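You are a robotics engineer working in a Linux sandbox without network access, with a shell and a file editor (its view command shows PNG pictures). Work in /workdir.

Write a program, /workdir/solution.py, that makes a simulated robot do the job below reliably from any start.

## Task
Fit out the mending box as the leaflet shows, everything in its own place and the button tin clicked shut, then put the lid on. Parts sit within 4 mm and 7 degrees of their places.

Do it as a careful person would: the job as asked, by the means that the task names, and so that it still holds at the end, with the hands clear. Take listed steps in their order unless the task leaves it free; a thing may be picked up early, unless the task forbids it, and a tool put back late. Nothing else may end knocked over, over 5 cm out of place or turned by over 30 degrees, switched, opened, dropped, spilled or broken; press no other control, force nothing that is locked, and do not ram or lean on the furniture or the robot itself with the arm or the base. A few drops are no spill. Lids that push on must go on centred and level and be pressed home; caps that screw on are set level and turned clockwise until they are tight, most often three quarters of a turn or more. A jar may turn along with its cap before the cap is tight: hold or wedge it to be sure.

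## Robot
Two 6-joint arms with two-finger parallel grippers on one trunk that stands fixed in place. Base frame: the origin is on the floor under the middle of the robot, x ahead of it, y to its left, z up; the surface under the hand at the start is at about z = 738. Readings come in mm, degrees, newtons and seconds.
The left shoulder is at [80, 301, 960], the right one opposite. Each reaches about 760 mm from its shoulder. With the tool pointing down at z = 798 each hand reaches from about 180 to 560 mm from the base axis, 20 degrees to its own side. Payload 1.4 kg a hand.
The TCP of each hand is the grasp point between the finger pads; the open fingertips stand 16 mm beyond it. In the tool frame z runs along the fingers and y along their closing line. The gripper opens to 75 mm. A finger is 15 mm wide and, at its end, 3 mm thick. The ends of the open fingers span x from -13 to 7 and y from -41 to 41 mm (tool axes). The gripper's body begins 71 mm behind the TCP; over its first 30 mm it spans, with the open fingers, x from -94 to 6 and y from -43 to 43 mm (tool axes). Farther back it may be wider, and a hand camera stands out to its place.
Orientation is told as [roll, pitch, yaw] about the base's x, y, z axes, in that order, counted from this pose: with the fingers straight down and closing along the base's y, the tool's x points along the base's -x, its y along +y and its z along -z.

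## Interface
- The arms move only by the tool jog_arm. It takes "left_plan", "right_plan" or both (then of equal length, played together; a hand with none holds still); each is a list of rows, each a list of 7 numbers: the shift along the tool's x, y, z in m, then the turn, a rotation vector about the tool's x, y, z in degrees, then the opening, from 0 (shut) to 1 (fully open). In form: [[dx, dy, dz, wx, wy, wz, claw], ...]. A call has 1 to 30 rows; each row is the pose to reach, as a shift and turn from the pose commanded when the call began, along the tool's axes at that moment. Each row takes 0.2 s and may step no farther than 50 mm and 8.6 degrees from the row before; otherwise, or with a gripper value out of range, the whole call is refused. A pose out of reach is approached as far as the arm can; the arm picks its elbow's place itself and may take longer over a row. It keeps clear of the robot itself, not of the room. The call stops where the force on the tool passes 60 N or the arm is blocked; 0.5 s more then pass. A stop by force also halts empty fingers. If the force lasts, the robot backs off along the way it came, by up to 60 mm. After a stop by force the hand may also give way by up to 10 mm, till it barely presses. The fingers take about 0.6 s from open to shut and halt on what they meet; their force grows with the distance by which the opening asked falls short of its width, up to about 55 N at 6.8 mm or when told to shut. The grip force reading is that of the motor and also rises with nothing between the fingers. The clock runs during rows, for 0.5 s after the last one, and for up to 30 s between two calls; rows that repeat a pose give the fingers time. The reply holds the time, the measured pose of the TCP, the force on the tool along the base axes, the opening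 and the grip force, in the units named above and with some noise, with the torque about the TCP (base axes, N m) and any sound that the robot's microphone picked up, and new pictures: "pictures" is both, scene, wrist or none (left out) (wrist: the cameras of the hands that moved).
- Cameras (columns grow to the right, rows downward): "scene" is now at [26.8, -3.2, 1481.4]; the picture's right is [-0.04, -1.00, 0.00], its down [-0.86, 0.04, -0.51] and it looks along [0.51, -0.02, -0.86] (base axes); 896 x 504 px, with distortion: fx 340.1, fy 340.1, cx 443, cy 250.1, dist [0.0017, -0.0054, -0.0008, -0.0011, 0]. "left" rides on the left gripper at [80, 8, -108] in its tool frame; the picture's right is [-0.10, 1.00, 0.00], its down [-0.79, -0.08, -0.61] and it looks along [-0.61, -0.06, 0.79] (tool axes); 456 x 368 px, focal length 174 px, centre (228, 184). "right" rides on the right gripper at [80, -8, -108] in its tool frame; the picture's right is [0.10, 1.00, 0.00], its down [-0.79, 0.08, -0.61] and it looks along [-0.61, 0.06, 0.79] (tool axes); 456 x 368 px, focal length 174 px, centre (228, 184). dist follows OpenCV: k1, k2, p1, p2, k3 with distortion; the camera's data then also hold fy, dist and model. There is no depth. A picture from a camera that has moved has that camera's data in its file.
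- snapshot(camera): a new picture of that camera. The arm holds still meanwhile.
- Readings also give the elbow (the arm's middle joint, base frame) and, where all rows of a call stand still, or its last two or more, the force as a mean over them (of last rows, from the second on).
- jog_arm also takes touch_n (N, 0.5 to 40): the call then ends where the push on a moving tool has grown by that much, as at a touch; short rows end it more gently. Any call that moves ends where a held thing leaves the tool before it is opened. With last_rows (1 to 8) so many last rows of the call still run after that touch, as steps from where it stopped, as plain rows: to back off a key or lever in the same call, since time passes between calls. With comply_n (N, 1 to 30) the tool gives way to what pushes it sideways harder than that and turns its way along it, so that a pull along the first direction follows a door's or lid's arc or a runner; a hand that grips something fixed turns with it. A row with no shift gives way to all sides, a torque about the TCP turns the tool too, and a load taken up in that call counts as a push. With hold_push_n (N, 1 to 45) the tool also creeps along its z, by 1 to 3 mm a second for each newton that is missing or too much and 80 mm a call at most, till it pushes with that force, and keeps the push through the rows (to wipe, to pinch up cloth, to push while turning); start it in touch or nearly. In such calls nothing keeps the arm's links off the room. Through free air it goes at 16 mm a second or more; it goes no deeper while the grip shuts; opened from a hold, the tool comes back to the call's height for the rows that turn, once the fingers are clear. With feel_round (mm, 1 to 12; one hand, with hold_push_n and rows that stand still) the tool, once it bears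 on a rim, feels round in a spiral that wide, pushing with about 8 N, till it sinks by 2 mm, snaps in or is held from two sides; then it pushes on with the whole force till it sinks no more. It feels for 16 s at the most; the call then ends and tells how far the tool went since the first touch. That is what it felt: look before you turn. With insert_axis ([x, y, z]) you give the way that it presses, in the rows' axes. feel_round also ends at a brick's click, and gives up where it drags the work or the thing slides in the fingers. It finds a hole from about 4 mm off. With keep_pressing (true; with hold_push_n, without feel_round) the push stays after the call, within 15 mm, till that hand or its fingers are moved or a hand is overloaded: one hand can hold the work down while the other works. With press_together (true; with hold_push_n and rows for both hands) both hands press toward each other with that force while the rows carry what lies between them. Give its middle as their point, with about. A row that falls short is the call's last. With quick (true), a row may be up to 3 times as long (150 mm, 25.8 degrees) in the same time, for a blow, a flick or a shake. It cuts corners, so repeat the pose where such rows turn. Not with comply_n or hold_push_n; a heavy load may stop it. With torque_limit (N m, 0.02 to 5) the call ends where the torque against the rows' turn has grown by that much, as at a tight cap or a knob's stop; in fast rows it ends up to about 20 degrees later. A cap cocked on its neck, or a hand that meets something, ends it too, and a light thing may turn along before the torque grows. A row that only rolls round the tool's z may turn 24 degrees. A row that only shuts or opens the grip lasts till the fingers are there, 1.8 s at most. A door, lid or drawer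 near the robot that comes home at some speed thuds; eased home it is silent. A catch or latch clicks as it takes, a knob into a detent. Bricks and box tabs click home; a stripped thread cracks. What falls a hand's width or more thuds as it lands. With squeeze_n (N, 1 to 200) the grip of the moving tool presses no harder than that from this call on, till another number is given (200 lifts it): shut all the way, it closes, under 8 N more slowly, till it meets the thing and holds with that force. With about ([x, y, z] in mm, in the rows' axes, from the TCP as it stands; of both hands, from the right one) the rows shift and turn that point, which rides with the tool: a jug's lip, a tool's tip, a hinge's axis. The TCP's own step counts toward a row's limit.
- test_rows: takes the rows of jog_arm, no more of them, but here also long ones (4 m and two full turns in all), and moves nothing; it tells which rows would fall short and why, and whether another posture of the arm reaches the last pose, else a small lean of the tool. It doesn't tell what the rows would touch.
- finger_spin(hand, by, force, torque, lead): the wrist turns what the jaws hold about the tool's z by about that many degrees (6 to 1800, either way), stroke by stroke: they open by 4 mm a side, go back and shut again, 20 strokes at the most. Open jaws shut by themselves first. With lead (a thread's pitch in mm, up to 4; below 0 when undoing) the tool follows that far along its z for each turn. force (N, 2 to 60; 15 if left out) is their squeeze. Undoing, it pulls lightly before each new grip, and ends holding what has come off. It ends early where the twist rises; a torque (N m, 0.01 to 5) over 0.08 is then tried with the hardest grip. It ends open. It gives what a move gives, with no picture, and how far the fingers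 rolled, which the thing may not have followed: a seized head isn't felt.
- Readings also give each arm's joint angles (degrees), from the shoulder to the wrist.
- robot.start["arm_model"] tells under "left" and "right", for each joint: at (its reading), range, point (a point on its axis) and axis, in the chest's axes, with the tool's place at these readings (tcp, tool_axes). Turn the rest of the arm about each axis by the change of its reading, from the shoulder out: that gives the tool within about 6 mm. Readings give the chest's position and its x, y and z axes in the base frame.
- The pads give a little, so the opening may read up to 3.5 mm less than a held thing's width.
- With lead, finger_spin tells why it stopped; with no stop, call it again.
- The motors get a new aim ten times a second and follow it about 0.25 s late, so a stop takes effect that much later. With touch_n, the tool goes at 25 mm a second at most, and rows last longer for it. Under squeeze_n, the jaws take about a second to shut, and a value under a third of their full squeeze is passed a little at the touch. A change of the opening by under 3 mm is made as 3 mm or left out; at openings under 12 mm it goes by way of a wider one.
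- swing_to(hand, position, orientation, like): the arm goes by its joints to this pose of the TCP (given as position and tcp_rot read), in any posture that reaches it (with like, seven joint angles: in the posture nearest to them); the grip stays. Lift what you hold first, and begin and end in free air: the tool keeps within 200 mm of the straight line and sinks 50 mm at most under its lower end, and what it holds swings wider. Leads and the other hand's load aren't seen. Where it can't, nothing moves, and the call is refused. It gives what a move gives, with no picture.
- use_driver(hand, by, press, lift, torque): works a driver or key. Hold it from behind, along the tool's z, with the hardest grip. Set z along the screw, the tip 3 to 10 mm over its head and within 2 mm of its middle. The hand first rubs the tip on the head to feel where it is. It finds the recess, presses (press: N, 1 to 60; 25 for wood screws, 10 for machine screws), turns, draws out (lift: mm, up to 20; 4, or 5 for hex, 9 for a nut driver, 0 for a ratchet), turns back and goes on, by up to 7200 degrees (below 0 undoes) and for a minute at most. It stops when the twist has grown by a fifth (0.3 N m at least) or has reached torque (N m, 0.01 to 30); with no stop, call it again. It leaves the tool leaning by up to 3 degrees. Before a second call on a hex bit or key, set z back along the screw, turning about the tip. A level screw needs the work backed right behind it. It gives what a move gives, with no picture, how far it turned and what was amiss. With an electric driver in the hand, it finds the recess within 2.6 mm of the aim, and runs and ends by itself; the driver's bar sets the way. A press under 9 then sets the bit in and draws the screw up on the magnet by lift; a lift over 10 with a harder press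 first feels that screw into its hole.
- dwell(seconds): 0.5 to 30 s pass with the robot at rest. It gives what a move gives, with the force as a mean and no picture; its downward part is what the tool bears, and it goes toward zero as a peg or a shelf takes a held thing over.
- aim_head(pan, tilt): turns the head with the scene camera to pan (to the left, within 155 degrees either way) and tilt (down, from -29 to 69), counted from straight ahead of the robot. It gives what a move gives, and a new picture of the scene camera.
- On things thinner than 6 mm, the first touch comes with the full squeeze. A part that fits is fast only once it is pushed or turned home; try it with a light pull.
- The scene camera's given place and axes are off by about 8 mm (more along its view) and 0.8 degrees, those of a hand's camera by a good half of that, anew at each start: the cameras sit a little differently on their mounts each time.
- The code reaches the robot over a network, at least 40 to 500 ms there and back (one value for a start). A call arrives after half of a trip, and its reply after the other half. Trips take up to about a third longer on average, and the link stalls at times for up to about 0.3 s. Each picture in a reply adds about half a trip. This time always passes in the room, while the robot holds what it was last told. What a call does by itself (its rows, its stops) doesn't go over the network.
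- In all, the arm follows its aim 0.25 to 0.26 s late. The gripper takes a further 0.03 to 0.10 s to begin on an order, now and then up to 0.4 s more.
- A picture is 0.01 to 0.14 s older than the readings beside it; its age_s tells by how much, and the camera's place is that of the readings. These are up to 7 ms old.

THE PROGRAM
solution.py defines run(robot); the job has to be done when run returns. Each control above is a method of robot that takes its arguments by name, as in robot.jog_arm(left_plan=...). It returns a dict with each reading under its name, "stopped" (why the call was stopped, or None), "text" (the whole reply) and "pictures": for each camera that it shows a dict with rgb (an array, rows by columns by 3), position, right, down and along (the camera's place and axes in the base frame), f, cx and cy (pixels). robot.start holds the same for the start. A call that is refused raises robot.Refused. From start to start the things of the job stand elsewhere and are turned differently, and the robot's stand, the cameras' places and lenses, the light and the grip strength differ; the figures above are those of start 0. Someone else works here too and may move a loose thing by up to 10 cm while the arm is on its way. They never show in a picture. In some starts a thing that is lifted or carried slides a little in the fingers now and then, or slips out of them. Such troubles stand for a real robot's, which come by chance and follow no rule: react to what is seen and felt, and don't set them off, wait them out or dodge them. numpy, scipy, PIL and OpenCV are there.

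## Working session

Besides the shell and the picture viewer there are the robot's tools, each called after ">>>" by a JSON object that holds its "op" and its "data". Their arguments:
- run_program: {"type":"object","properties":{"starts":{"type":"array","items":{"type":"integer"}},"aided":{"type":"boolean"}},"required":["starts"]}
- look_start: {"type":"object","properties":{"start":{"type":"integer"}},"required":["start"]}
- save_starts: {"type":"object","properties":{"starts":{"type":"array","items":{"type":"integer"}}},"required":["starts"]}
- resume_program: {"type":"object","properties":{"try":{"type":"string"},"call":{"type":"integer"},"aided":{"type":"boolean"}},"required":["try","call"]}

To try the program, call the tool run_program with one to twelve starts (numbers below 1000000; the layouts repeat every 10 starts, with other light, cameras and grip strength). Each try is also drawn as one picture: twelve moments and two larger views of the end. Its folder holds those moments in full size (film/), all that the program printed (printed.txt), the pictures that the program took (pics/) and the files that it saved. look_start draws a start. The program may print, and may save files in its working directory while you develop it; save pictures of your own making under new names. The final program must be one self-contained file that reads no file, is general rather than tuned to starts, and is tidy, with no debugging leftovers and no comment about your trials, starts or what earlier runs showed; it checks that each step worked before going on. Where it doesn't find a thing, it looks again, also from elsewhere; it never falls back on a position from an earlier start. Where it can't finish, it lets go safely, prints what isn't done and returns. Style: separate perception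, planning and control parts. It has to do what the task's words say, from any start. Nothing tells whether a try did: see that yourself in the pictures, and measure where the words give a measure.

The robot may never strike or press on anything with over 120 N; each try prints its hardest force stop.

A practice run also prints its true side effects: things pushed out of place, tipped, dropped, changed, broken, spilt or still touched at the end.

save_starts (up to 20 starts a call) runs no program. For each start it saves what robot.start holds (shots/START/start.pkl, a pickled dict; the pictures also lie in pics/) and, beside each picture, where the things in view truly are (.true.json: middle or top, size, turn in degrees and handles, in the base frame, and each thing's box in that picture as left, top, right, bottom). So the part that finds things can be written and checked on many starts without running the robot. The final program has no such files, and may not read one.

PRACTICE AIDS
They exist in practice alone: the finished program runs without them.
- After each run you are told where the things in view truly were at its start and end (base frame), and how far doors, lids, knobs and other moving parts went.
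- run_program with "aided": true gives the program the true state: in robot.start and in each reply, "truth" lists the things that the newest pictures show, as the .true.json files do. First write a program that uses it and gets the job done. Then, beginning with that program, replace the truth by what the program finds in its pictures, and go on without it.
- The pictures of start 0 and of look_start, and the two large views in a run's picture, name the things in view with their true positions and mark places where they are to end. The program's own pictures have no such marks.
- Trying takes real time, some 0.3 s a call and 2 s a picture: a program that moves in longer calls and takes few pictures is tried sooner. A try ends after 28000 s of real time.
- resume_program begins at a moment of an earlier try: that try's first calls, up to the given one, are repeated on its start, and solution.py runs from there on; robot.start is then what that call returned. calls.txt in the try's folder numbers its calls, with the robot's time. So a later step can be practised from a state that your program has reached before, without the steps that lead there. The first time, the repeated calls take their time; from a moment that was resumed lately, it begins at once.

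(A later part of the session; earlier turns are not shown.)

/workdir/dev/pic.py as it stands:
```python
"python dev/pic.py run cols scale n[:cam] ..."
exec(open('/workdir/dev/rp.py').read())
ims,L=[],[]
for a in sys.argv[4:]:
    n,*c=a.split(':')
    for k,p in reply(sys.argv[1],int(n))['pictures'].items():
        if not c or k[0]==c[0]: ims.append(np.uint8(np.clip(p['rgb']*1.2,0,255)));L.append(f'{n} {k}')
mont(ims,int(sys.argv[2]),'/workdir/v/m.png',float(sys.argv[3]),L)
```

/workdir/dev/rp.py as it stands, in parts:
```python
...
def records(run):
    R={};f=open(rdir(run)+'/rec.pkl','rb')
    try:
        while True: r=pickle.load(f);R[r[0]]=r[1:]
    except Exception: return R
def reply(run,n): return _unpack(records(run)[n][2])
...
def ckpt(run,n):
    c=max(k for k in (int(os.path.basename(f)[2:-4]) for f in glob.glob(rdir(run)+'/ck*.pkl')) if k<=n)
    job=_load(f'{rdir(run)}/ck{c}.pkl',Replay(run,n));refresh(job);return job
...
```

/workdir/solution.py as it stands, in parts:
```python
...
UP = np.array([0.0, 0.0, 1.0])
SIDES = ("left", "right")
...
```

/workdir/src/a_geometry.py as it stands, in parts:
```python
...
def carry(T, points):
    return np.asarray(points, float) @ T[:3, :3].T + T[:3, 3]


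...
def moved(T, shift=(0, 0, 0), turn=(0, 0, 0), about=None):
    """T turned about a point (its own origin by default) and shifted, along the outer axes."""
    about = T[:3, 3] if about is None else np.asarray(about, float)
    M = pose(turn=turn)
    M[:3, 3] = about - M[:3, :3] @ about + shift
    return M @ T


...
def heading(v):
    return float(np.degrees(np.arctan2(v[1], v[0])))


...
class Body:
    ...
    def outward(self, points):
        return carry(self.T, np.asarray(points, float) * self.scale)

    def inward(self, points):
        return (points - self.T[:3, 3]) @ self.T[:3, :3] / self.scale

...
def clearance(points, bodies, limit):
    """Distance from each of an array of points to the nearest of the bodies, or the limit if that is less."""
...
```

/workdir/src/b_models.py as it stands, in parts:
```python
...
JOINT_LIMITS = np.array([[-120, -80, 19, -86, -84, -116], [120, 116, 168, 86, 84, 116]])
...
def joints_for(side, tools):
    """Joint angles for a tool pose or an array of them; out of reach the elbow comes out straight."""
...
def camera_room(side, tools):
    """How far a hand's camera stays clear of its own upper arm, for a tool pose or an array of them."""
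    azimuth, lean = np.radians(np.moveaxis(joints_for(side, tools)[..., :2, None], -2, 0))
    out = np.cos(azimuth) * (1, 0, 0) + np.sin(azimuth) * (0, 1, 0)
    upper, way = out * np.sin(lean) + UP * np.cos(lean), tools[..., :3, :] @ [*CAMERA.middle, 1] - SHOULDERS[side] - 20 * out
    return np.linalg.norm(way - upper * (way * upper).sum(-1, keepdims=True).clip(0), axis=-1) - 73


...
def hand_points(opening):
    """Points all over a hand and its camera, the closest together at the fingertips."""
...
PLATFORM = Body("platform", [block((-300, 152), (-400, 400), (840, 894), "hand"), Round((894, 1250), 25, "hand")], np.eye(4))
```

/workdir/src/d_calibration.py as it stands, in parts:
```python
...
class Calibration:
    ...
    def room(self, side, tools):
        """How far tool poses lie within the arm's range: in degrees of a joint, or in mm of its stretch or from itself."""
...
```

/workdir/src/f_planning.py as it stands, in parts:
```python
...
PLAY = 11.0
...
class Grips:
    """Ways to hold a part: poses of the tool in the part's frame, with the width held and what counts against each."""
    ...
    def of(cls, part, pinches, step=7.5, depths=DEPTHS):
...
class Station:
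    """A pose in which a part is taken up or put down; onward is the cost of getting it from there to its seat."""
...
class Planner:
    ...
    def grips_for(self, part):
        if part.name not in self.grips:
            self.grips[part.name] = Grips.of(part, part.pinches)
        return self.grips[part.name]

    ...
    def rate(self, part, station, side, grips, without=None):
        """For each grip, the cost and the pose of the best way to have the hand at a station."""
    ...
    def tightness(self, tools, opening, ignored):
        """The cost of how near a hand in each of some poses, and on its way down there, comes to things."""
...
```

```bash
cd /workdir && cat > /tmp/t.py <<'E'
exec(open('/workdir/dev/rp.py').read())
job=ckpt('030_start14',474);w=job.world;pl=job.planner
p=[q for q in w.parts if q.name=='gold thimble'][0]
grips=pl.grips_for(p)
print(w.table,[ (t.name,t.T[:3,3].round(1),heading(t.T[:3,0]),t.scale,t.inward(p.centre).round(1)) for t in w.trays],p.foot,p.top)
for side in SIDES[:1]:
    tools=(p.T@p.symmetries)[None]@grips.poses[:,None]
    tilt=np.degrees(np.arccos(-tools[...,2,2].clip(-1,1)));slant=np.degrees(np.abs(tools[...,2,1]))
    ok=(tilt<80)&(slant<np.minimum(slant.min(1,keepdims=True)+4,35))
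    some=np.nonzero(ok);T=tools[some]
    cr=camera_room(side,T);room=w.calibration.room(side,T.copy())
    J=joints_for(side,T);jr=np.minimum(J-JOINT_LIMITS[0],JOINT_LIMITS[1]-J).min(1)
    rows=[]
    for k in np.flatnonzero(jr>-5):
        wd=grips.widths[some[0][k]]
        t=pl.tightness(T[k:k+1],round(wd+PLAY/2),(p,))[0]
        hp=carry(T[k],hand_points(round(wd+PLAY/2)))
        pc=min(clearance(hp,[PLATFORM],50).min(),clearance(hp+UP*65,[PLATFORM],50).min())
        fl=min(clearance(hp,w.trays,15).min(),hp[:,2].min()-w.table)
        rows.append((t,cr[k],room[k],pc,fl,wd,grips.flaws[some[0][k]],tilt[some][k],T[k,:3,2].round(2),T[k,:3,0].round(2),J[k].round()))
    for r in rows:
        if r[5]>21: print(*[np.round(x,1) for x in r])
    print()
    rows.sort(key=lambda r:-r[4])
    for r in [r for r in rows if r[5]<21 and r[2]>0 and r[3]>0][:8]: print(*[np.round(x,1) for x in r])
E
python /tmp/t.py 2>&1 | cut -c1-600; python dev/pic.py 030_start14 2 1.6 477:l 601:l 603:l 605:l
```

```text
749.0894049418966 [('notions tray', array([303.2, 488. , 749.1]), 10.254997023471676, np.float64(1.045872761968313), array([-134.7, -114.2,   15. ])), ('tray', array([ 420. , -139.9,  749.1]), 10.784297943115234, 1.0, array([-139.1,  520.5,   15.7]))] 755.3028919601993 775.7568076700887
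inf 140.6 -3.5 -18.7 -2.5 23.0 2.0 45.1 [ 0.1  0.7 -0.7] [-0.  -0.7 -0.7] [ -22.    3.  169.   18.  -44. -110.]
inf 124.4 -6.7 -18.4 -2.9 23.0 2.0 37.7 [ 0.1  0.6 -0.8] [-0.1 -0.8 -0.6] [-11.  -7. 173.  13. -38. -95.]
inf 80.1 -4.6 -19.8 -4.5 23.0 2.0 15.5 [ 0.1  0.2 -1. ] [-0.1 -1.  -0.3] [ 22. -13. 171.  11. -11. -60.]
inf 67.0 -1.1 -18.4 -4.9 23.0 2.0 8.5 [ 0.1  0.1 -1. ] [-0.1 -1.  -0.1] [ 30.  -7. 168.  12.  -4. -53.]
inf 55.4 3.2 -16.8 -5.1 23.0 2.0 4.0 [ 0.1 -0.  -1. ] [-0.1 -1.   0. ] [ 37.  -1. 164.  14.   3. -46.]
inf 46.1 8.1 -15.0 -5.0 23.0 2.0 8.5 [ 0.  -0.1 -1. ] [-0.1 -1.   0.1] [ 42.   7. 159.  18.   8. -40.]
inf 40.0 13.4 -13.2 -4.5 23.0 2.0 15.5 [ 0.  -0.3 -1. ] [-0.1 -1.   0.3] [ 46.  14. 154.  22.  12. -35.]
inf 37.8 14.6 -9.2 -4.3 23.0 2.0 22.8 [ 0.  -0.4 -0.9] [-0.1 -0.9  0.4] [ 49.  22. 148.  27.  15. -30.]
inf 40.1 17.2 -8.1 -4.2 23.0 2.0 30.2 [-0.  -0.5 -0.9] [-0.1 -0.9  0.5] [ 52.  29. 142.  33.  18. -26.]
inf 45.3 24.0 -9.1 -4.0 23.0 2.0 37.7 [-0.  -0.6 -0.8] [-0.1 -0.8  0.6] [ 54.  37. 136.  39.  20. -22.]
inf 50.2 30.9 -7.3 -11.7 23.0 2.0 45.1 [-0.  -0.7 -0.7] [-0.1 -0.7  0.7] [ 55.  45. 130.  46.  22. -18.]
inf 54.0 36.7 -2.1 -25.2 23.0 2.0 52.6 [-0.1 -0.8 -0.6] [-0.1 -0.6  0.8] [ 56.  52. 124.  52.  24. -15.]
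inf 56.0 30.6 -1.1 -38.1 23.0 2.0 60.1 [-0.1 -0.9 -0.5] [-0.1 -0.5  0.9] [ 56.  60. 118.  59.  25. -11.]
inf 56.0 24.0 0.3 -50.0 23.0 2.0 67.6 [-0.1 -0.9 -0.4] [-0.1 -0.4  0.9] [ 56.  67. 112.  66.  26.  -7.]
inf 53.7 17.4 3.4 -61.2 23.0 2.0 75.0 [-0.1 -1.  -0.3] [-0.1 -0.2  1. ] [ 56.  74. 106.  73.  27.  -4.]
inf 138.9 -2.6 -19.4 -1.3 23.0 2.2 45.1 [ 0.1  0.7 -0.7] [-0.  -0.7 -0.7] [ -23.    2.  169.   21.  -44. -113.]
inf 122.3 -5.8 -15.5 -1.2 23.0 2.2 37.7 [ 0.1  0.6 -0.8] [-0.1 -0.8 -0.6] [-13.  -8. 172.  17. -38. -97.]
inf 91.4 -6.3 -21.2 -1.9 23.0 2.2 22.8 [ 0.1  0.4 -0.9] [-0.1 -0.9 -0.4] [ 11. -17. 173.  14. -20. -71.]
inf 77.2 -4.1 -20.3 -3.2 23.0 2.2 15.5 [ 0.1  0.2 -1. ] [-0.1 -1.  -0.3] [ 21. -15. 171.  14. -11. -61.]
inf 64.0 -0.7 -18.8 -4.2 23.0 2.2 8.5 [ 0.1  0.1 -1. ] [-0.1 -1.  -0.1] [ 30. -10. 167.  14.  -4. -53.]
inf 52.4 3.6 -17.1 -5.0 23.0 2.2 4.0 [ 0.1 -0.  -1. ] [-0.1 -1.   0. ] [ 37.  -3. 163.  17.   3. -46.]
inf 43.2 8.6 -15.3 -5.4 23.0 2.2 8.5 [ 0.  -0.1 -1. ] [-0.1 -1.   0.1] [ 43.   5. 158.  20.   8. -40.]
inf 37.4 13.9 -13.4 -5.6 23.0 2.2 15.5 [ 0.  -0.3 -1. ] [-0.1 -1.   0.3] [ 47.  13. 153.  24.  12. -35.]
inf 35.8 12.5 -7.2 -5.7 23.0 2.2 22.8 [ 0.  -0.4 -0.9] [-0.1 -0.9  0.4] [ 50.  21. 147.  29.  15. -30.]
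inf 38.9 16.1 -5.3 -5.5 23.0 2.2 30.2 [-0.  -0.5 -0.9] [-0.1 -0.9  0.5] [ 52.  29. 142.  35.  18. -26.]
inf 44.4 23.4 -8.2 -4.9 23.0 2.2 37.7 [-0.  -0.6 -0.8] [-0.1 -0.8  0.6] [ 54.  36. 136.  41.  20. -22.]
inf 49.6 30.6 -3.7 -8.2 23.0 2.2 45.1 [-0.  -0.7 -0.7] [-0.1 -0.7  0.7] [ 55.  44. 129.  47.  22. -18.]
inf 53.6 35.8 -1.8 -22.2 23.0 2.2 52.6 [-0.1 -0.8 -0.6] [-0.1 -0.6  0.8] [ 56.  52. 123.  54.  23. -14.]
inf 55.8 29.4 0.6 -35.6 23.0 2.2 60.1 [-0.1 -0.9 -0.5] [-0.1 -0.5  0.9] [ 57.  59. 117.  60.  25. -11.]
inf 55.8 22.9 4.1 -48.1 23.0 2.2 67.6 [-0.1 -0.9 -0.4] [-0.1 -0.4  0.9] [ 57.  67. 111.  67.  26.  -7.]
inf 53.4 16.3 4.8 -59.9 23.0 2.2 75.0 [-0.1 -1.  -0.3] [-0.1 -0.2  1. ] [ 57.  74. 105.  74.  26.  -3.]
inf 137.6 -3.2 -19.3 1.5 23.0 3.2 45.1 [ 0.1  0.7 -0.7] [-0.  -0.7 -0.7] [ -25.    2.  168.   24.  -44. -115.]
inf 120.7 -5.1 -15.4 1.9 23.0 3.2 37.7 [ 0.1  0.6 -0.8] [-0.1 -0.8 -0.6] [-14. -10. 171.  20. -38. -99.]
inf 104.6 -6.3 -18.5 1.6 23.0 3.2 30.2 [ 0.1  0.5 -0.9] [-0.1 -0.9 -0.5] [ -2. -17. 173.  18. -30. -84.]
inf 89.3 -5.7 -22.1 -0.4 23.0 3.2 22.8 [ 0.1  0.4 -0.9] [-0.1 -0.9 -0.4] [ 10. -19. 172.  16. -20. -72.]
inf 74.9 -3.6 -20.7 -2.1 23.0 3.2 15.5 [ 0.1  0.2 -1. ] [-0.1 -1.  -0.3] [ 21. -17. 170.  16. -11. -61.]
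inf 61.6 -0.2 -19.1 -3.6 23.0 3.2 8.5 [ 0.1  0.1 -1. ] [-0.1 -1.  -0.1] [ 30. -11. 167.  17.  -4. -53.]
inf 50.0 4.0 -17.4 -4.8 23.0 3.2 4.0 [ 0.1 -0.  -1. ] [-0.1 -1.   0. ] [ 37.  -4. 163.  18.   3. -46.]
inf 40.9 9.0 -15.5 -5.1 23.0 3.2 8.5 [ 0.  -0.1 -1. ] [-0.1 -1.   0.1] [ 43.   4. 158.  21.   8. -40.]
inf 35.4 12.2 -13.5 -4.5 23.0 3.2 15.5 [ 0.  -0.3 -1. ] [-0.1 -1.   0.3] [ 47.  12. 153.  25.  12. -34.]
inf 34.3 11.0 -5.7 -4.1 23.0 3.2 22.8 [ 0.  -0.4 -0.9] [-0.1 -0.9  0.4] [ 50.  20. 147.  30.  15. -30.]
inf 38.0 15.3 -5.3 -4.0 23.0 3.2 30.2 [-0.  -0.5 -0.9] [-0.1 -0.9  0.5] [ 53.  28. 141.  36.  18. -25.]
inf 43.8 22.9 -5.1 -4.8 23.0 3.2 37.7 [-0.  -0.6 -0.8] [-0.1 -0.8  0.6] [ 54.  36. 135.  42.  20. -21.]
inf 49.1 30.3 -2.8 -5.4 23.0 3.2 45.1 [-0.  -0.7 -0.7] [-0.1 -0.7  0.7] [ 56.  44. 129.  48.  22. -18.]
inf 53.3 34.8 -1.3 -19.7 23.0 3.2 52.6 [-0.1 -0.8 -0.6] [-0.1 -0.6  0.8] [ 56.  51. 123.  55.  23. -14.]
inf 55.6 28.4 3.5 -33.6 23.0 3.2 60.1 [-0.1 -0.9 -0.5] [-0.1 -0.5  0.9] [ 57.  59. 116.  61.  24. -10.]
inf 55.6 22.0 4.4 -46.6 23.0 3.2 67.6 [-0.1 -0.9 -0.4] [-0.1 -0.4  0.9] [ 57.  67. 110.  68.  25.  -7.]
inf 53.2 15.4 5.2 -58.9 23.0 3.2 75.0 [-0.1 -1.  -0.3] [-0.1 -0.2  1. ] [ 57.  74. 104.  75.  26.  -3.]
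inf 135.7 -6.2 -17.9 3.1 23.0 7.0 45.1 [ 0.1  0.7 -0.7] [-0.  -0.7 -0.7] [ -27.    1.  167.   27.  -43. -117.]
inf 118.4 -4.0 -16.2 4.4 23.0 7.0 37.7 [ 0.1  0.6 -0.8] [-0.1 -0.8 -0.6] [ -16.  -11.  170.   24.  -38. -101.]
inf 101.9 -5.4 -23.7 4.3 23.0 7.0 30.2 [ 0.1  0.5 -0.9] [-0.1 -0.9 -0.5] [ -4. -19. 172.  21. -30. -86.]
inf 86.3 -4.9 -22.8 2.0 23.0 7.0 22.8 [ 0.1  0.4 -0.9] [-0.1 -0.9 -0.4] [  9. -22. 171.  20. -20. -73.]
inf 71.7 -2.8 -18.6 -0.5 23.0 7.0 15.5 [ 0.1  0.2 -1. ] [-0.1 -1.  -0.3] [ 20. -19. 170.  19. -11. -62.]
inf 58.3 0.4 -15.6 -2.2 23.0 7.0 8.5 [ 0.1  0.1 -1. ] [-0.1 -1.  -0.1] [ 30. -14. 166.  19.  -4. -53.]
inf 46.6 4.7 -14.6 -4.1 23.0 7.0 4.0 [ 0.1 -0.  -1. ] [-0.1 -1.   0. ] [ 37.  -6. 162.  21.   3. -46.]
inf 37.7 9.6 -15.6 -4.2 23.0 7.0 8.5 [ 0.  -0.1 -1. ] [-0.1 -1.   0.1] [ 43.   2. 157.  24.   8. -39.]
inf 32.6 9.3 -13.7 -2.9 23.0 7.0 15.5 [ 0.  -0.3 -1. ] [-0.1 -1.   0.3] [ 47.  10. 152.  28.  12. -34.]
inf 32.3 9.0 -6.5 -2.8 23.0 7.0 22.8 [ 0.  -0.4 -0.9] [-0.1 -0.9  0.4] [ 51.  19. 146.  32.  15. -29.]
inf 36.8 14.4 -2.9 -4.0 23.0 7.0 30.2 [-0.  -0.5 -0.9] [-0.1 -0.9  0.5] [ 53.  27. 140.  38.  18. -25.]
inf 42.9 22.4 -3.9 -5.0 23.0 7.0 37.7 [-0.  -0.6 -0.8] [-0.1 -0.8  0.6] [ 55.  35. 134.  43.  20. -21.]
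inf 48.6 30.1 -2.6 -5.3 23.0 7.0 45.1 [-0.  -0.7 -0.7] [-0.1 -0.7  0.7] [ 56.  43. 128.  50.  21. -17.]
inf 52.9 33.3 2.9 -16.1 23.0 7.0 52.6 [-0.1 -0.8 -0.6] [-0.1 -0.6  0.8] [ 57.  51. 122.  56.  23. -14.]
inf 55.3 27.0 3.9 -30.6 23.0 7.0 60.1 [-0.1 -0.9 -0.5] [-0.1 -0.5  0.9] [ 57.  59. 115.  63.  24. -10.]
inf 55.4 20.6 4.9 -44.3 23.0 7.0 67.6 [-0.1 -0.9 -0.4] [-0.1 -0.4  0.9] [ 58.  67. 109.  70.  25.  -7.]
inf 52.9 14.1 5.8 -57.3 23.0 7.0 75.0 [-0.1 -1.  -0.3] [-0.1 -0.2  1. ] [ 57.  74. 103.  77.  26.  -3.]
inf 42.1 24.9 -13.3 -61.2 23.0 2.0 75.0 [ 0.1  1.  -0.3] [-0.   0.3  1. ] [-51.  72. 130.  46. -45.  11.]
inf 40.3 20.6 -24.1 -50.0 23.0 2.0 67.6 [ 0.1  0.9 -0.4] [-0.   0.4  0.9] [-51.  63. 137.  38. -43.  19.]
inf 39.0 17.4 -20.6 -38.1 23.0 2.0 60.1 [ 0.1  0.9 -0.5] [0.  0.5 0.9] [-50.  55. 144.  30. -41.  26.]
inf 39.5 15.9 -20.4 -25.2 23.0 2.0 52.6 [ 0.1  0.8 -0.6] [0.  0.6 0.8] [-48.  46. 150.  22. -39.  33.]
inf 43.2 9.9 -19.2 -11.7 23.0 2.0 45.1 [ 0.1  0.7 -0.7] [0.  0.7 0.7] [-46.  37. 156.  16. -36.  40.]
inf 50.6 4.4 -20.8 -2.6 23.0 2.0 37.7 [ 0.1  0.6 -0.8] [0.1 0.8 0.6] [-42.  28. 162.  11. -32.  48.]
inf 60.8 -0.5 -25.2 -2.0 23.0 2.0 30.2 [ 0.1  0.5 -0.9] [0.1 0.9 0.5] [-36.  18. 166.   8. -28.  57.]
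inf 72.8 -4.3 -21.8 -2.4 23.0 2.0 22.8 [ 0.1  0.4 -0.9] [0.1 0.9 0.4] [-29.   8. 170.   7. -22.  66.]
inf 85.8 -6.7 -25.1 -3.0 23.0 2.0 15.5 [ 0.1  0.2 -1. ] [0.1 1.  0.3] [-20.  -1. 172.   8. -16.  76.]
inf 113.5 -6.3 -24.5 -2.5 23.0 2.0 4.0 [ 0.1 -0.  -1. ] [ 0.1  1.  -0. ] [  2. -12. 172.  16.   1.  99.]
inf 128.2 -3.8 -18.2 -3.1 23.0 2.0 8.5 [ 0.  -0.1 -1. ] [ 0.1  1.  -0.1] [ 13. -11. 170.  20.   8. 110.]
inf 41.3 24.2 -14.6 -59.9 23.0 2.2 75.0 [ 0.1  1.  -0.3] [-0.   0.3  1. ] [-52.  71. 130.  48. -44.  11.]
inf 39.0 19.4 -24.8 -48.1 23.0 2.2 67.6 [ 0.1  0.9 -0.4] [-0.   0.4  0.9] [-52.  63. 137.  39. -42.  18.]
inf 37.2 15.5 -21.3 -35.6 23.0 2.2 60.1 [ 0.1  0.9 -0.5] [0.  0.5 0.9] [-51.  54. 143.  31. -40.  25.]
inf 37.1 14.9 -19.3 -22.2 23.0 2.2 52.6 [ 0.1  0.8 -0.6] [0.  0.6 0.8] [-50.  46. 150.  24. -38.  31.]
inf 40.4 10.4 -19.9 -8.2 23.0 2.2 45.1 [ 0.1  0.7 -0.7] [0.  0.7 0.7] [-47.  36. 156.  18. -35.  39.]
inf 47.6 4.9 -19.8 0.1 23.0 2.2 37.7 [ 0.1  0.6 -0.8] [0.1 0.8 0.6] [-43.  27. 161.  14. -32.  47.]
inf 57.8 0.0 -21.4 0.1 23.0 2.2 30.2 [ 0.1  0.5 -0.9] [0.1 0.9 0.5] [-37.  17. 166.  10. -28.  55.]
inf 70.0 -3.8 -26.4 0.0 23.0 2.2 22.8 [ 0.1  0.4 -0.9] [0.1 0.9 0.4] [-30.   6. 170.  10. -22.  65.]
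inf 83.2 -6.2 -24.1 0.4 23.0 2.2 15.5 [ 0.1  0.2 -1. ] [0.1 1.  0.3] [-21.  -4. 172.  11. -16.  76.]
inf 97.0 -6.7 -18.8 0.8 23.0 2.2 8.5 [ 0.1  0.1 -1. ] [0.1 1.  0.1] [-10. -11. 173.  15.  -8.  87.]
inf 111.4 -5.6 -24.6 1.3 23.0 2.2 4.0 [ 0.1 -0.  -1. ] [ 0.1  1.  -0. ] [  2. -15. 172.  19.   1.  99.]
inf 126.4 -3.1 -15.3 0.5 23.0 2.2 8.5 [ 0.  -0.1 -1. ] [ 0.1  1.  -0.1] [ 13. -13. 170.  23.   8. 111.]
inf 40.7 23.7 -15.6 -58.8 23.0 3.2 75.0 [ 0.1  1.  -0.3] [-0.   0.3  1. ] [-53.  71. 129.  49. -43.  10.]
inf 38.0 18.4 -24.5 -46.6 23.0 3.2 67.6 [ 0.1  0.9 -0.4] [-0.   0.4  0.9] [-53.  63. 136.  41. -42.  17.]
inf 35.8 14.1 -21.8 -33.6 23.0 3.2 60.1 [ 0.1  0.9 -0.5] [0.  0.5 0.9] [-52.  54. 143.  33. -40.  24.]
inf 35.4 13.0 -17.6 -19.7 23.0 3.2 52.6 [ 0.1  0.8 -0.6] [0.  0.6 0.8] [-50.  45. 149.  26. -37.  31.]
inf 38.3 10.8 -20.5 -5.4 23.0 3.2 45.1 [ 0.1  0.7 -0.7] [0.  0.7 0.7] [-48.  36. 155.  20. -35.  38.]
inf 45.3 5.3 -20.3 -0.5 23.0 3.2 37.7 [ 0.1  0.6 -0.8] [0.1 0.8 0.6] [-44.  26. 161.  15. -31.  46.]
inf 55.6 0.4 -21.8 1.4 23.0 3.2 30.2 [ 0.1  0.5 -0.9] [0.1 0.9 0.5] [-38.  15. 166.  13. -27.  54.]
inf 67.8 -3.4 -23.9 2.5 23.0 3.2 22.8 [ 0.1  0.4 -0.9] [0.1 0.9 0.4] [-31.   5. 169.  12. -22.  64.]
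inf 81.2 -5.7 -20.7 2.4 23.0 3.2 15.5 [ 0.1  0.2 -1. ] [0.1 1.  0.3] [-22.  -5. 172.  14. -16.  75.]
inf 95.2 -6.2 -20.2 3.1 23.0 3.2 8.5 [ 0.1  0.1 -1. ] [0.1 1.  0.1] [-10. -13. 172.  17.  -8.  87.]
inf 109.7 -5.1 -20.6 3.9 23.0 3.2 4.0 [ 0.1 -0.  -1. ] [ 0.1  1.  -0. ] [  2. -16. 171.  21.   1.  99.]
inf 125.0 -2.5 -19.0 1.8 23.0 3.2 8.5 [ 0.  -0.1 -1. ] [ 0.1  1.  -0.1] [ 14. -15. 169.  25.   8. 111.]
inf 39.9 23.1 -17.2 -57.3 23.0 7.0 75.0 [ 0.1  1.  -0.3] [-0.   0.3  1. ] [-54.  71. 129.  50. -42.  10.]
inf 36.6 17.2 -22.2 -44.3 23.0 7.0 67.6 [ 0.1  0.9 -0.4] [-0.   0.4  0.9] [-54.  62. 135.  42. -40.  16.]
inf 33.8 12.2 -21.4 -30.6 23.0 7.0 60.1 [ 0.1  0.9 -0.5] [0.  0.5 0.9] [-53.  53. 142.  35. -39.  23.]
inf 32.9 10.3 -20.3 -16.1 23.0 7.0 52.6 [ 0.1  0.8 -0.6] [0.  0.6 0.8] [-52.  44. 149.  28. -36.  29.]
inf 35.3 11.5 -23.2 -1.1 23.0 7.0 45.1 [ 0.1  0.7 -0.7] [0.  0.7 0.7] [-49.  34. 155.  23. -34.  37.]
inf 42.1 5.9 -23.0 2.5 23.0 7.0 37.7 [ 0.1  0.6 -0.8] [0.1 0.8 0.6] [-45.  24. 160.  18. -31.  44.]
inf 52.3 1.1 -23.7 4.2 23.0 7.0 30.2 [ 0.1  0.5 -0.9] [0.1 0.9 0.5] [-40.  13. 165.  16. -27.  53.]
inf 64.7 -2.6 -24.6 4.8 23.0 7.0 22.8 [ 0.1  0.4 -0.9] [0.1 0.9 0.4] [-32.   2. 169.  15. -22.  63.]
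inf 78.3 -4.9 -21.0 4.8 23.0 7.0 15.5 [ 0.1  0.2 -1. ] [0.1 1.  0.3] [-22.  -8. 171.  17. -16.  74.]
inf 92.6 -5.4 -26.2 4.6 23.0 7.0 8.5 [ 0.1  0.1 -1. ] [0.1 1.  0.1] [-11. -16. 172.  21.  -8.  86.]
inf 107.5 -4.2 -14.6 4.0 23.0 7.0 4.0 [ 0.1 -0.  -1. ] [ 0.1  1.  -0. ] [  2. -19. 171.  24.   1.  99.]
inf 123.1 -1.6 -24.9 2.1 23.0 7.0 8.5 [ 0.  -0.1 -1. ] [ 0.1  1.  -0.1] [ 14. -17. 168.  28.   8. 111.]

inf 30.1 9.4 6.8 -2.3 19.3 0.7 26.0 [-0.4  0.  -0.9] [-0.9  0.1  0.4] [  7.  30. 135.  40.  -6.  13.]
inf 41.1 21.1 20.3 -2.8 19.3 0.7 33.5 [-0.6  0.1 -0.8] [-0.8  0.1  0.6] [  7.  37. 129.  47.  -7.  11.]
inf 31.5 10.9 14.3 -2.8 19.3 5.0 26.0 [-0.4  0.  -0.9] [-0.9  0.1  0.4] [  7.  29. 133.  44.  -6.  13.]
inf 49.7 30.9 17.4 -3.0 19.3 0.5 41.0 [-0.6  0.1 -0.8] [-0.8  0.1  0.7] [  6.  45. 123.  52.  -9.  10.]
inf 49.6 30.9 20.6 -3.0 19.3 0.7 41.0 [-0.6  0.1 -0.8] [-0.8  0.1  0.7] [  6.  44. 122.  54.  -8.  10.]
inf 43.3 23.2 16.4 -3.0 19.3 0.0 33.5 [-0.6  0.1 -0.8] [-0.8  0.1  0.6] [  7.  38. 129.  46.  -7.  11.]
inf 32.7 11.9 7.7 -3.1 19.3 0.0 26.0 [-0.4  0.  -0.9] [-0.9  0.1  0.4] [  7.  31. 135.  40.  -6.  13.]
inf 51.2 32.6 20.5 -3.1 19.3 0.0 41.0 [-0.6  0.1 -0.8] [-0.8  0.1  0.7] [  6.  45. 122.  53.  -8.  10.]
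```

View /workdir/v/m.png

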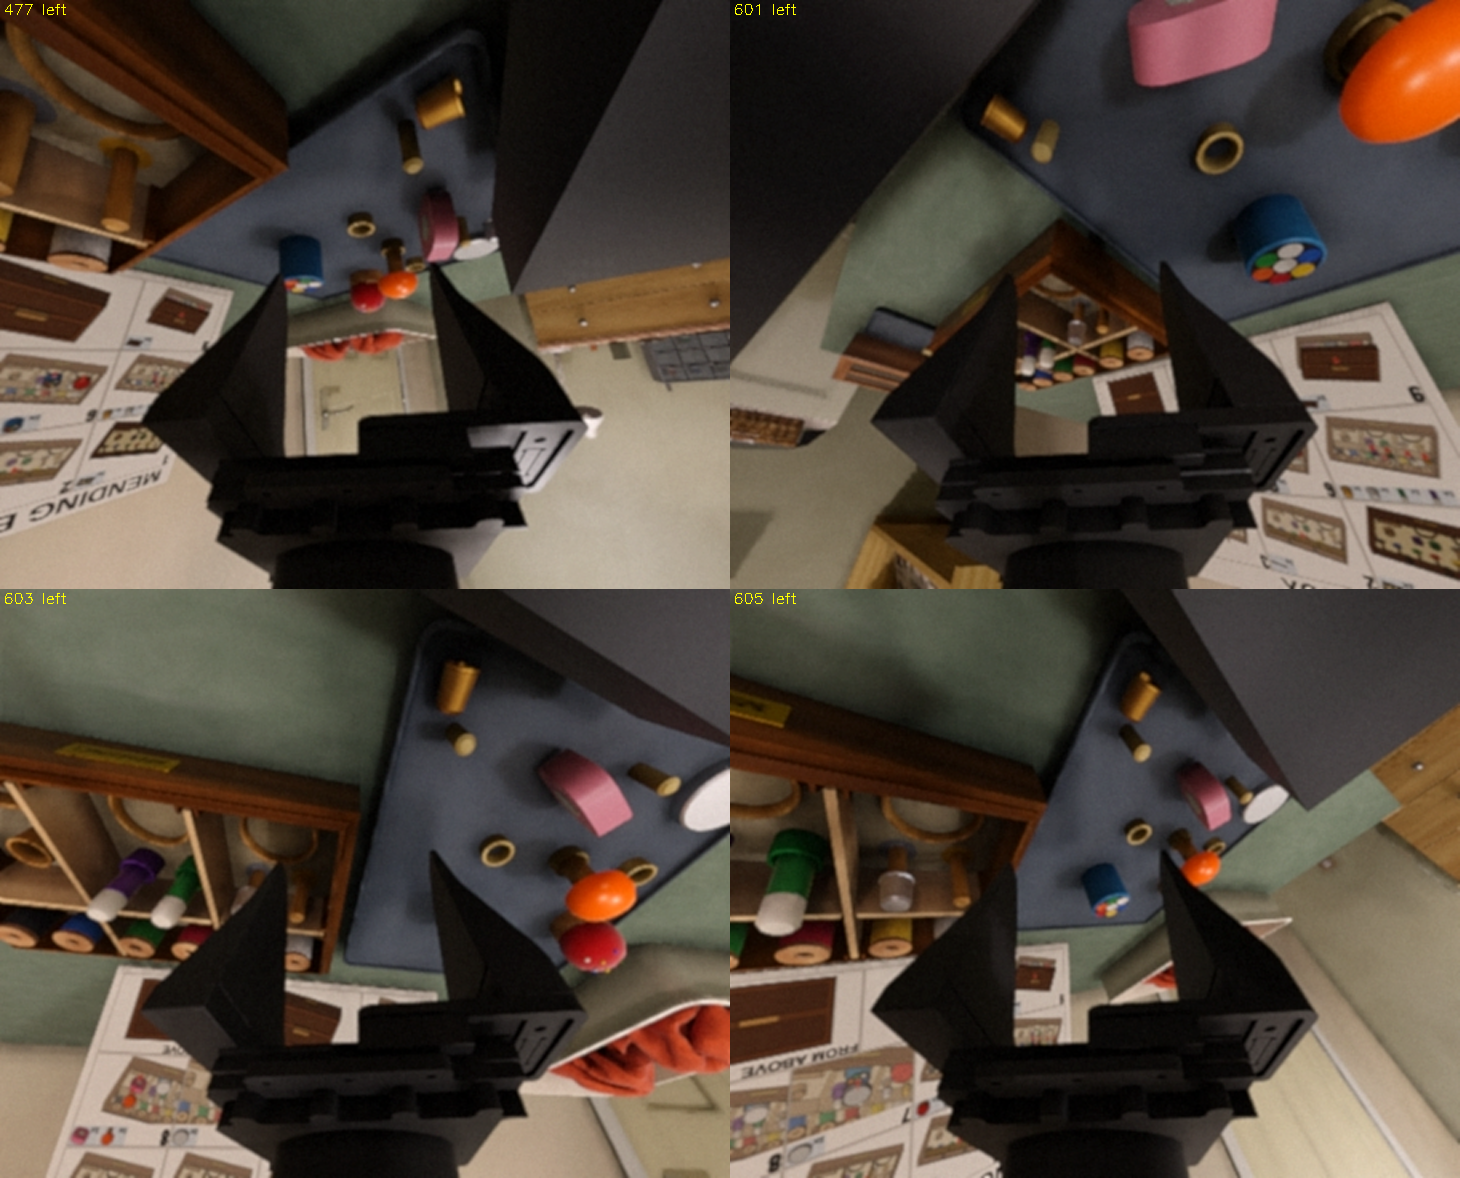

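```bash
cd /workdir && ls shots | sort -n | tr '\n' ' '; cat > /tmp/t.py <<'E'
import json,glob,os
for s in sorted(map(int,os.listdir('shots'))):
    seen={}
    for f in glob.glob(f'shots/{s}/pics/*.true.json'):
        d=json.load(open(f))
        for t in (d if isinstance(d,list) else d.get('things',[])):
            seen[t['name']]=t
    print(s,[(n.split()[0],[int(x) for x in t.get('centre',t.get('middle',[0]))],t.get('tilt')) for n,t in seen.items() if 'thimble' in n], [n for n,t in seen.items() if 'thimble' not in n and abs(t.get('tilt') or 0)>20])
E
python /tmp/t.py; python - <<'E'
exec(open('/workdir/dev/rp.py').read())
for n in sorted(records('030_start14')):
    o=reply('030_start14',n) if n<60 or n%10==0 else None
    if o:
        for t in o.get('truth') or []:
            if t['name']=='gold thimble': print(n,t['centre'],t['tilt'],end='; ')
E
```

```text
0 1 2 3 4 5 6 7 8 9 10 11 12 13 14 15 16 17 18 19 20 21 23 24 25 26 27 28 29 30 31 32 33 34 35 36 37 38 39 0 [('gold', [358, 293, 752], 94), ('silver', [402, 558, 746], 94)] ['white thread reel', 'green needle case', 'purple needle case']
1 [('gold', [372, 260, 752], 0), ('silver', [448, 436, 749], 94)] []
2 [('gold', [319, 294, 748], 92), ('silver', [401, 384, 753], 94)] ['white thread reel']
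3 [('gold', [382, 233, 758], 93), ('silver', [428, 469, 760], 0)] []
4 [('gold', [189, 343, 764], 94), ('silver', [150, 527, 767], 0)] []
5 [('gold', [384, 296, 758], 94), ('silver', [392, 90, 761], 0)] []
6 [('gold', [403, 361, 764], 0), ('silver', [395, 414, 776], 0)] []
7 [('gold', [357, 217, 755], 180), ('silver', [491, 446, 758], 93)] ['black thread reel']
8 [('gold', [435, 273, 762], 0), ('silver', [412, 519, 757], 180)] []
9 [('gold', [335, 303, 755], 94), ('silver', [399, 561, 757], 0)] []
10 [('gold', [357, 294, 752], 93), ('silver', [390, 505, 746], 94)] ['purple needle case']
11 [('gold', [372, 260, 752], 0), ('silver', [448, 436, 749], 93)] []
12 [('gold', [322, 273, 748], 93), ('silver', [400, 384, 753], 94)] ['white thread reel']
13 [('gold', [384, 236, 758], 94), ('silver', [428, 469, 760], 0)] []
14 [('gold', [187, 346, 764], 94), ('silver', [150, 527, 767], 0)] []
15 [('gold', [386, 264, 758], 94), ('silver', [392, 90, 761], 0)] []
16 [('gold', [403, 361, 764], 0), ('silver', [395, 414, 776], 0)] []
17 [('gold', [351, 191, 752], 94), ('silver', [492, 447, 758], 94)] ['black thread reel']
18 [('gold', [435, 273, 762], 0), ('silver', [410, 519, 754], 93)] []
19 [('gold', [335, 309, 755], 94), ('silver', [399, 562, 757], 0)] []
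20 [('gold', [357, 294, 752], 93), ('silver', [406, 498, 746], 93)] ['green needle case', 'purple needle case']
21 [('gold', [372, 260, 752], 0), ('silver', [453, 439, 749], 93)] []
23 [('gold', [382, 233, 758], 93), ('silver', [428, 469, 760], 0)] []
24 [('gold', [189, 343, 764], 94), ('silver', [150, 527, 767], 0)] []
25 [('gold', [386, 264, 758], 94), ('silver', [392, 90, 761], 0)] []
26 [('gold', [403, 361, 764], 0), ('silver', [395, 414, 776], 0)] []
27 [('gold', [348, 200, 753], 94), ('silver', [492, 447, 758], 94)] ['black thread reel']
28 [('gold', [435, 273, 762], 0), ('silver', [414, 522, 757], 0)] []
29 [('gold', [340, 332, 755], 94), ('silver', [399, 561, 757], 0)] []
30 [('gold', [357, 294, 752], 93), ('silver', [415, 541, 746], 94)] ['white thread reel', 'purple needle case']
31 [('gold', [372, 260, 752], 0), ('silver', [453, 442, 749], 94)] []
32 [('gold', [322, 285, 748], 93), ('silver', [398, 382, 753], 94)] ['white thread reel']
33 [('gold', [383, 238, 758], 93), ('silver', [428, 469, 760], 0)] []
34 [('gold', [188, 346, 764], 94), ('silver', [150, 527, 767], 0)] []
35 [('gold', [387, 263, 758], 93), ('silver', [392, 90, 761], 0)] []
36 [('gold', [403, 361, 764], 0), ('silver', [395, 414, 776], 0)] []
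37 [('gold', [346, 192, 753], 93), ('silver', [488, 447, 758], 93)] ['black thread reel']
38 [('gold', [435, 273, 762], 0), ('silver', [381, 526, 754], 94)] []
39 [('gold', [339, 303, 755], 94), ('silver', [399, 561, 757], 0)] []
0 [187.0, 346.0, 764.0] 94; 1 [187.0, 346.0, 764.0] 94; 2 [187.0, 346.0, 764.0] 94; 3 [187.0, 346.0, 764.0] 94; 4 [187.0, 346.0, 764.0] 94; 5 [187.0, 346.0, 764.0] 94; 6 [187.0, 346.0, 764.0] 94; 7 [187.0, 346.0, 764.0] 94; 8 [187.0, 346.0, 764.0] 94; 9 [187.0, 346.0, 764.0] 94; 10 [187.0, 346.0, 764.0] 94; 11 [187.0, 346.0, 764.0] 94; 12 [187.0, 346.0, 764.0] 94; 13 [187.0, 346.0, 764.0] 94; 14 [187.0, 346.0, 764.0] 94; 15 [187.0, 346.0, 764.0] 94; 16 [187.0, 346.0, 764.0] 94; 17 [187.0, 346.0, 764.0] 94; 18 [187.0, 346.0, 764.0] 94; 19 [187.0, 346.0, 764.0] 94; 20 [187.0, 346.0, 764.0] 94; 21 [187.0, 346.0, 764.0] 94; 22 [187.0, 346.0, 764.0] 94; 23 [187.0, 346.0, 764.0] 94; 24 [187.0, 346.0, 764.0] 94; 25 [187.0, 346.0, 764.0] 94; 26 [187.0, 346.0, 764.0] 94; 27 [187.0, 346.0, 764.0] 94; 28 [187.0, 346.0, 764.0] 94; 29 [187.0, 346.0, 764.0] 94; 30 [187.0, 346.0, 764.0] 94; 31 [187.0, 346.0, 764.0] 94; 32 [187.0, 346.0, 764.0] 94; 33 [187.0, 346.0, 764.0] 94; 34 [187.0, 346.0, 764.0] 94; 35 [187.0, 346.0, 764.0] 94; 36 [187.0, 346.0, 764.0] 94; 37 [187.0, 346.0, 764.0] 94; 38 [187.0, 346.0, 764.0] 94; 39 [187.0, 346.0, 764.0] 94; 40 [187.0, 346.0, 764.0] 94; 41 [187.0, 346.0, 764.0] 94; 42 [187.0, 346.0, 764.0] 94; 43 [187.0, 346.0, 764.0] 94; 44 [187.0, 346.0, 764.0] 94; 45 [187.0, 346.0, 764.0] 94; 46 [187.0, 346.0, 764.0] 94; 47 [187.0, 346.0, 764.0] 94; 48 [187.0, 346.0, 764.0] 94; 49 [187.0, 346.0, 764.0] 94; 50 [187.0, 346.0, 764.0] 94; 51 [187.0, 346.0, 764.0] 94; 52 [187.0, 346.0, 764.0] 94; 53 [187.0, 346.0, 764.0] 94; 54 [187.0, 346.0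, 764.0] 94; 55 [187.0, 346.0, 764.0] 94; 56 [187.0, 346.0, 764.0] 94; 57 [187.0, 346.0, 764.0] 94; 58 [187.0, 346.0, 764.0] 94; 59 [187.0, 346.0, 764.0] 94; 60 [187.0, 346.0, 764.0] 94; 70 [187.0, 346.0, 764.0] 94; 80 [187.0, 346.0, 764.0] 94; 90 [187.0, 346.0, 764.0] 94; 100 [187.0, 346.0, 764.0] 94; 110 [187.0, 346.0, 764.0] 94; 120 [187.0, 346.0, 764.0] 94; 130 [187.0, 346.0, 764.0] 94; 140 [187.0, 346.0, 764.0] 94; 150 [187.0, 346.0, 764.0] 94; 160 [187.0, 346.0, 764.0] 94; 170 [187.0, 346.0, 764.0] 94; 180 [187.0, 346.0, 764.0] 94; 190 [187.0, 346.0, 764.0] 94; 200 [187.0, 346.0, 764.0] 94; 210 [187.0, 346.0, 764.0] 94; 220 [187.0, 346.0, 764.0] 94; 230 [187.0, 346.0, 764.0] 94; 240 [187.0, 346.0, 764.0] 94; 250 [187.0, 346.0, 764.0] 94; 260 [187.0, 346.0, 764.0] 94; 270 [187.0, 346.0, 764.0] 94; 280 [187.0, 346.0, 764.0] 94; 290 [187.0, 346.0, 764.0] 94; 300 [187.0, 346.0, 764.0] 94; 310 [187.0, 346.0, 764.0] 94; 320 [187.0, 346.0, 764.0] 94; 330 [187.0, 346.0, 764.0] 94; 340 [187.0, 346.0, 764.0] 94; 350 [187.0, 346.0, 764.0] 94; 360 [187.0, 346.0, 764.0] 94; 370 [187.0, 346.0, 764.0] 94; 380 [187.0, 346.0, 764.0] 94; 390 [187.0, 346.0, 764.0] 94; 400 [187.0, 346.0, 764.0] 94; 410 [187.0, 346.0, 764.0] 94; 420 [187.0, 346.0, 764.0] 94; 430 [187.0, 346.0, 764.0] 94; 440 [187.0, 346.0, 764.0] 94; 450 [187.0, 346.0, 764.0] 94; 460 [187.0, 346.0, 764.0] 94; 470 [187.0, 346.0, 764.0] 94; 480 [187.0, 346.0, 764.0] 94; 490 [187.0, 346.0, 764.0] 94; 500 [187.0, 346.0, 764.0] 94; 510 [187.0, 346.0, 764.0] 94; 520 [187.0, 346.0, 764.0] 94; 530 [187.0, 346.0, 764.0] 94; 540 [187.0, 346.0, 764.0] 94; 550 [187.0, 346.0, 764.0] 94; 560 [187.0, 346.0, 764.0] 94; 570 [187.0, 346.0, 764.0] 94; 580 [187.0, 346.0, 764.0] 94; 590 [187.0, 346.0, 764.0] 94; 600 [187.0, 346.0, 764.0] 94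; 610 [187.0, 346.0, 764.0] 94; 
```

```bash
cd /workdir && cat > /tmp/t.py <<'E'
exec(open('/workdir/dev/rp.py').read())
job=ckpt('030_start14',474);w=job.world;pl=job.planner
p=[q for q in w.parts if q.name=='gold thimble'][0]
side='left'
for h in (13,16,19,21):
  for yaw in (0,10,20):
    g=Grips.of(p,[(np.array([0,0,h])*p.scale,np.array([0,1.,0]),p.pinches[0][2])],3.0)
    T0=moved(p.T,turn=(0,0,yaw),about=p.outward((0,0,h)))
    c,T=pl.rate(p,Station(T0),side,g);c=c+g.flaws;k=c.argmin()
    hp=carry(T[k],hand_points(round(g.widths[k]+PLAY/2)))
    pc=clearance(hp,[PLATFORM],50).min(),clearance(hp+UP*65,[PLATFORM],50).min()
    fl=clearance(hp,w.trays,15).min()
    print(h,yaw,len(c),c[k].round(1),g.flaws[k],np.round(pc,1),fl.round(1),T[k,:3,2].round(2),T[k,:3,3].round())
E
python /tmp/t.py 2>&1 | cut -c1-600
```

```text
13 0 444 inf 0.0 [50.  18.2] -2.6 [-1.   0.1 -0.1] [187. 345. 765.]
13 10 444 inf 0.0 [50.  18.7] -2.6 [-1.  -0.1 -0.1] [187. 346. 765.]
13 20 444 13.3 5.0 [33.9 25.7] 1.2 [-0.6 -0.1 -0.8] [195. 348. 778.]
16 0 412 inf 0.0 [50. 15.] -2.9 [-1.   0.1 -0.1] [184. 346. 765.]
16 10 412 inf 0.0 [50.  15.6] -2.9 [-1.  -0.1 -0.1] [184. 346. 765.]
16 20 412 8.5 0.2 [20.6 16.4] 0.9 [-0.6 -0.1 -0.8] [185. 347. 771.]
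19 0 401 inf 0.0 [50.  11.9] -3.1 [-1.   0.1 -0.1] [181. 346. 764.]
19 10 401 inf 0.0 [50.  12.4] -3.1 [-1.  -0.1 -0.1] [181. 347. 764.]
19 20 401 8.0 1.2 [14.3 15.4] 2.3 [-0.5 -0.1 -0.8] [184. 348. 774.]
21 0 166 inf 5.0 [50.  24.7] -2.2 [-1.   0.1 -0.1] [193. 345. 765.]
21 10 166 inf 5.0 [50.  25.3] -2.2 [-1.  -0.1 -0.1] [194. 348. 765.]
21 20 166 inf 5.0 [50.  24.5] -2.2 [-1.  -0.2 -0.1] [193. 351. 765.]
```

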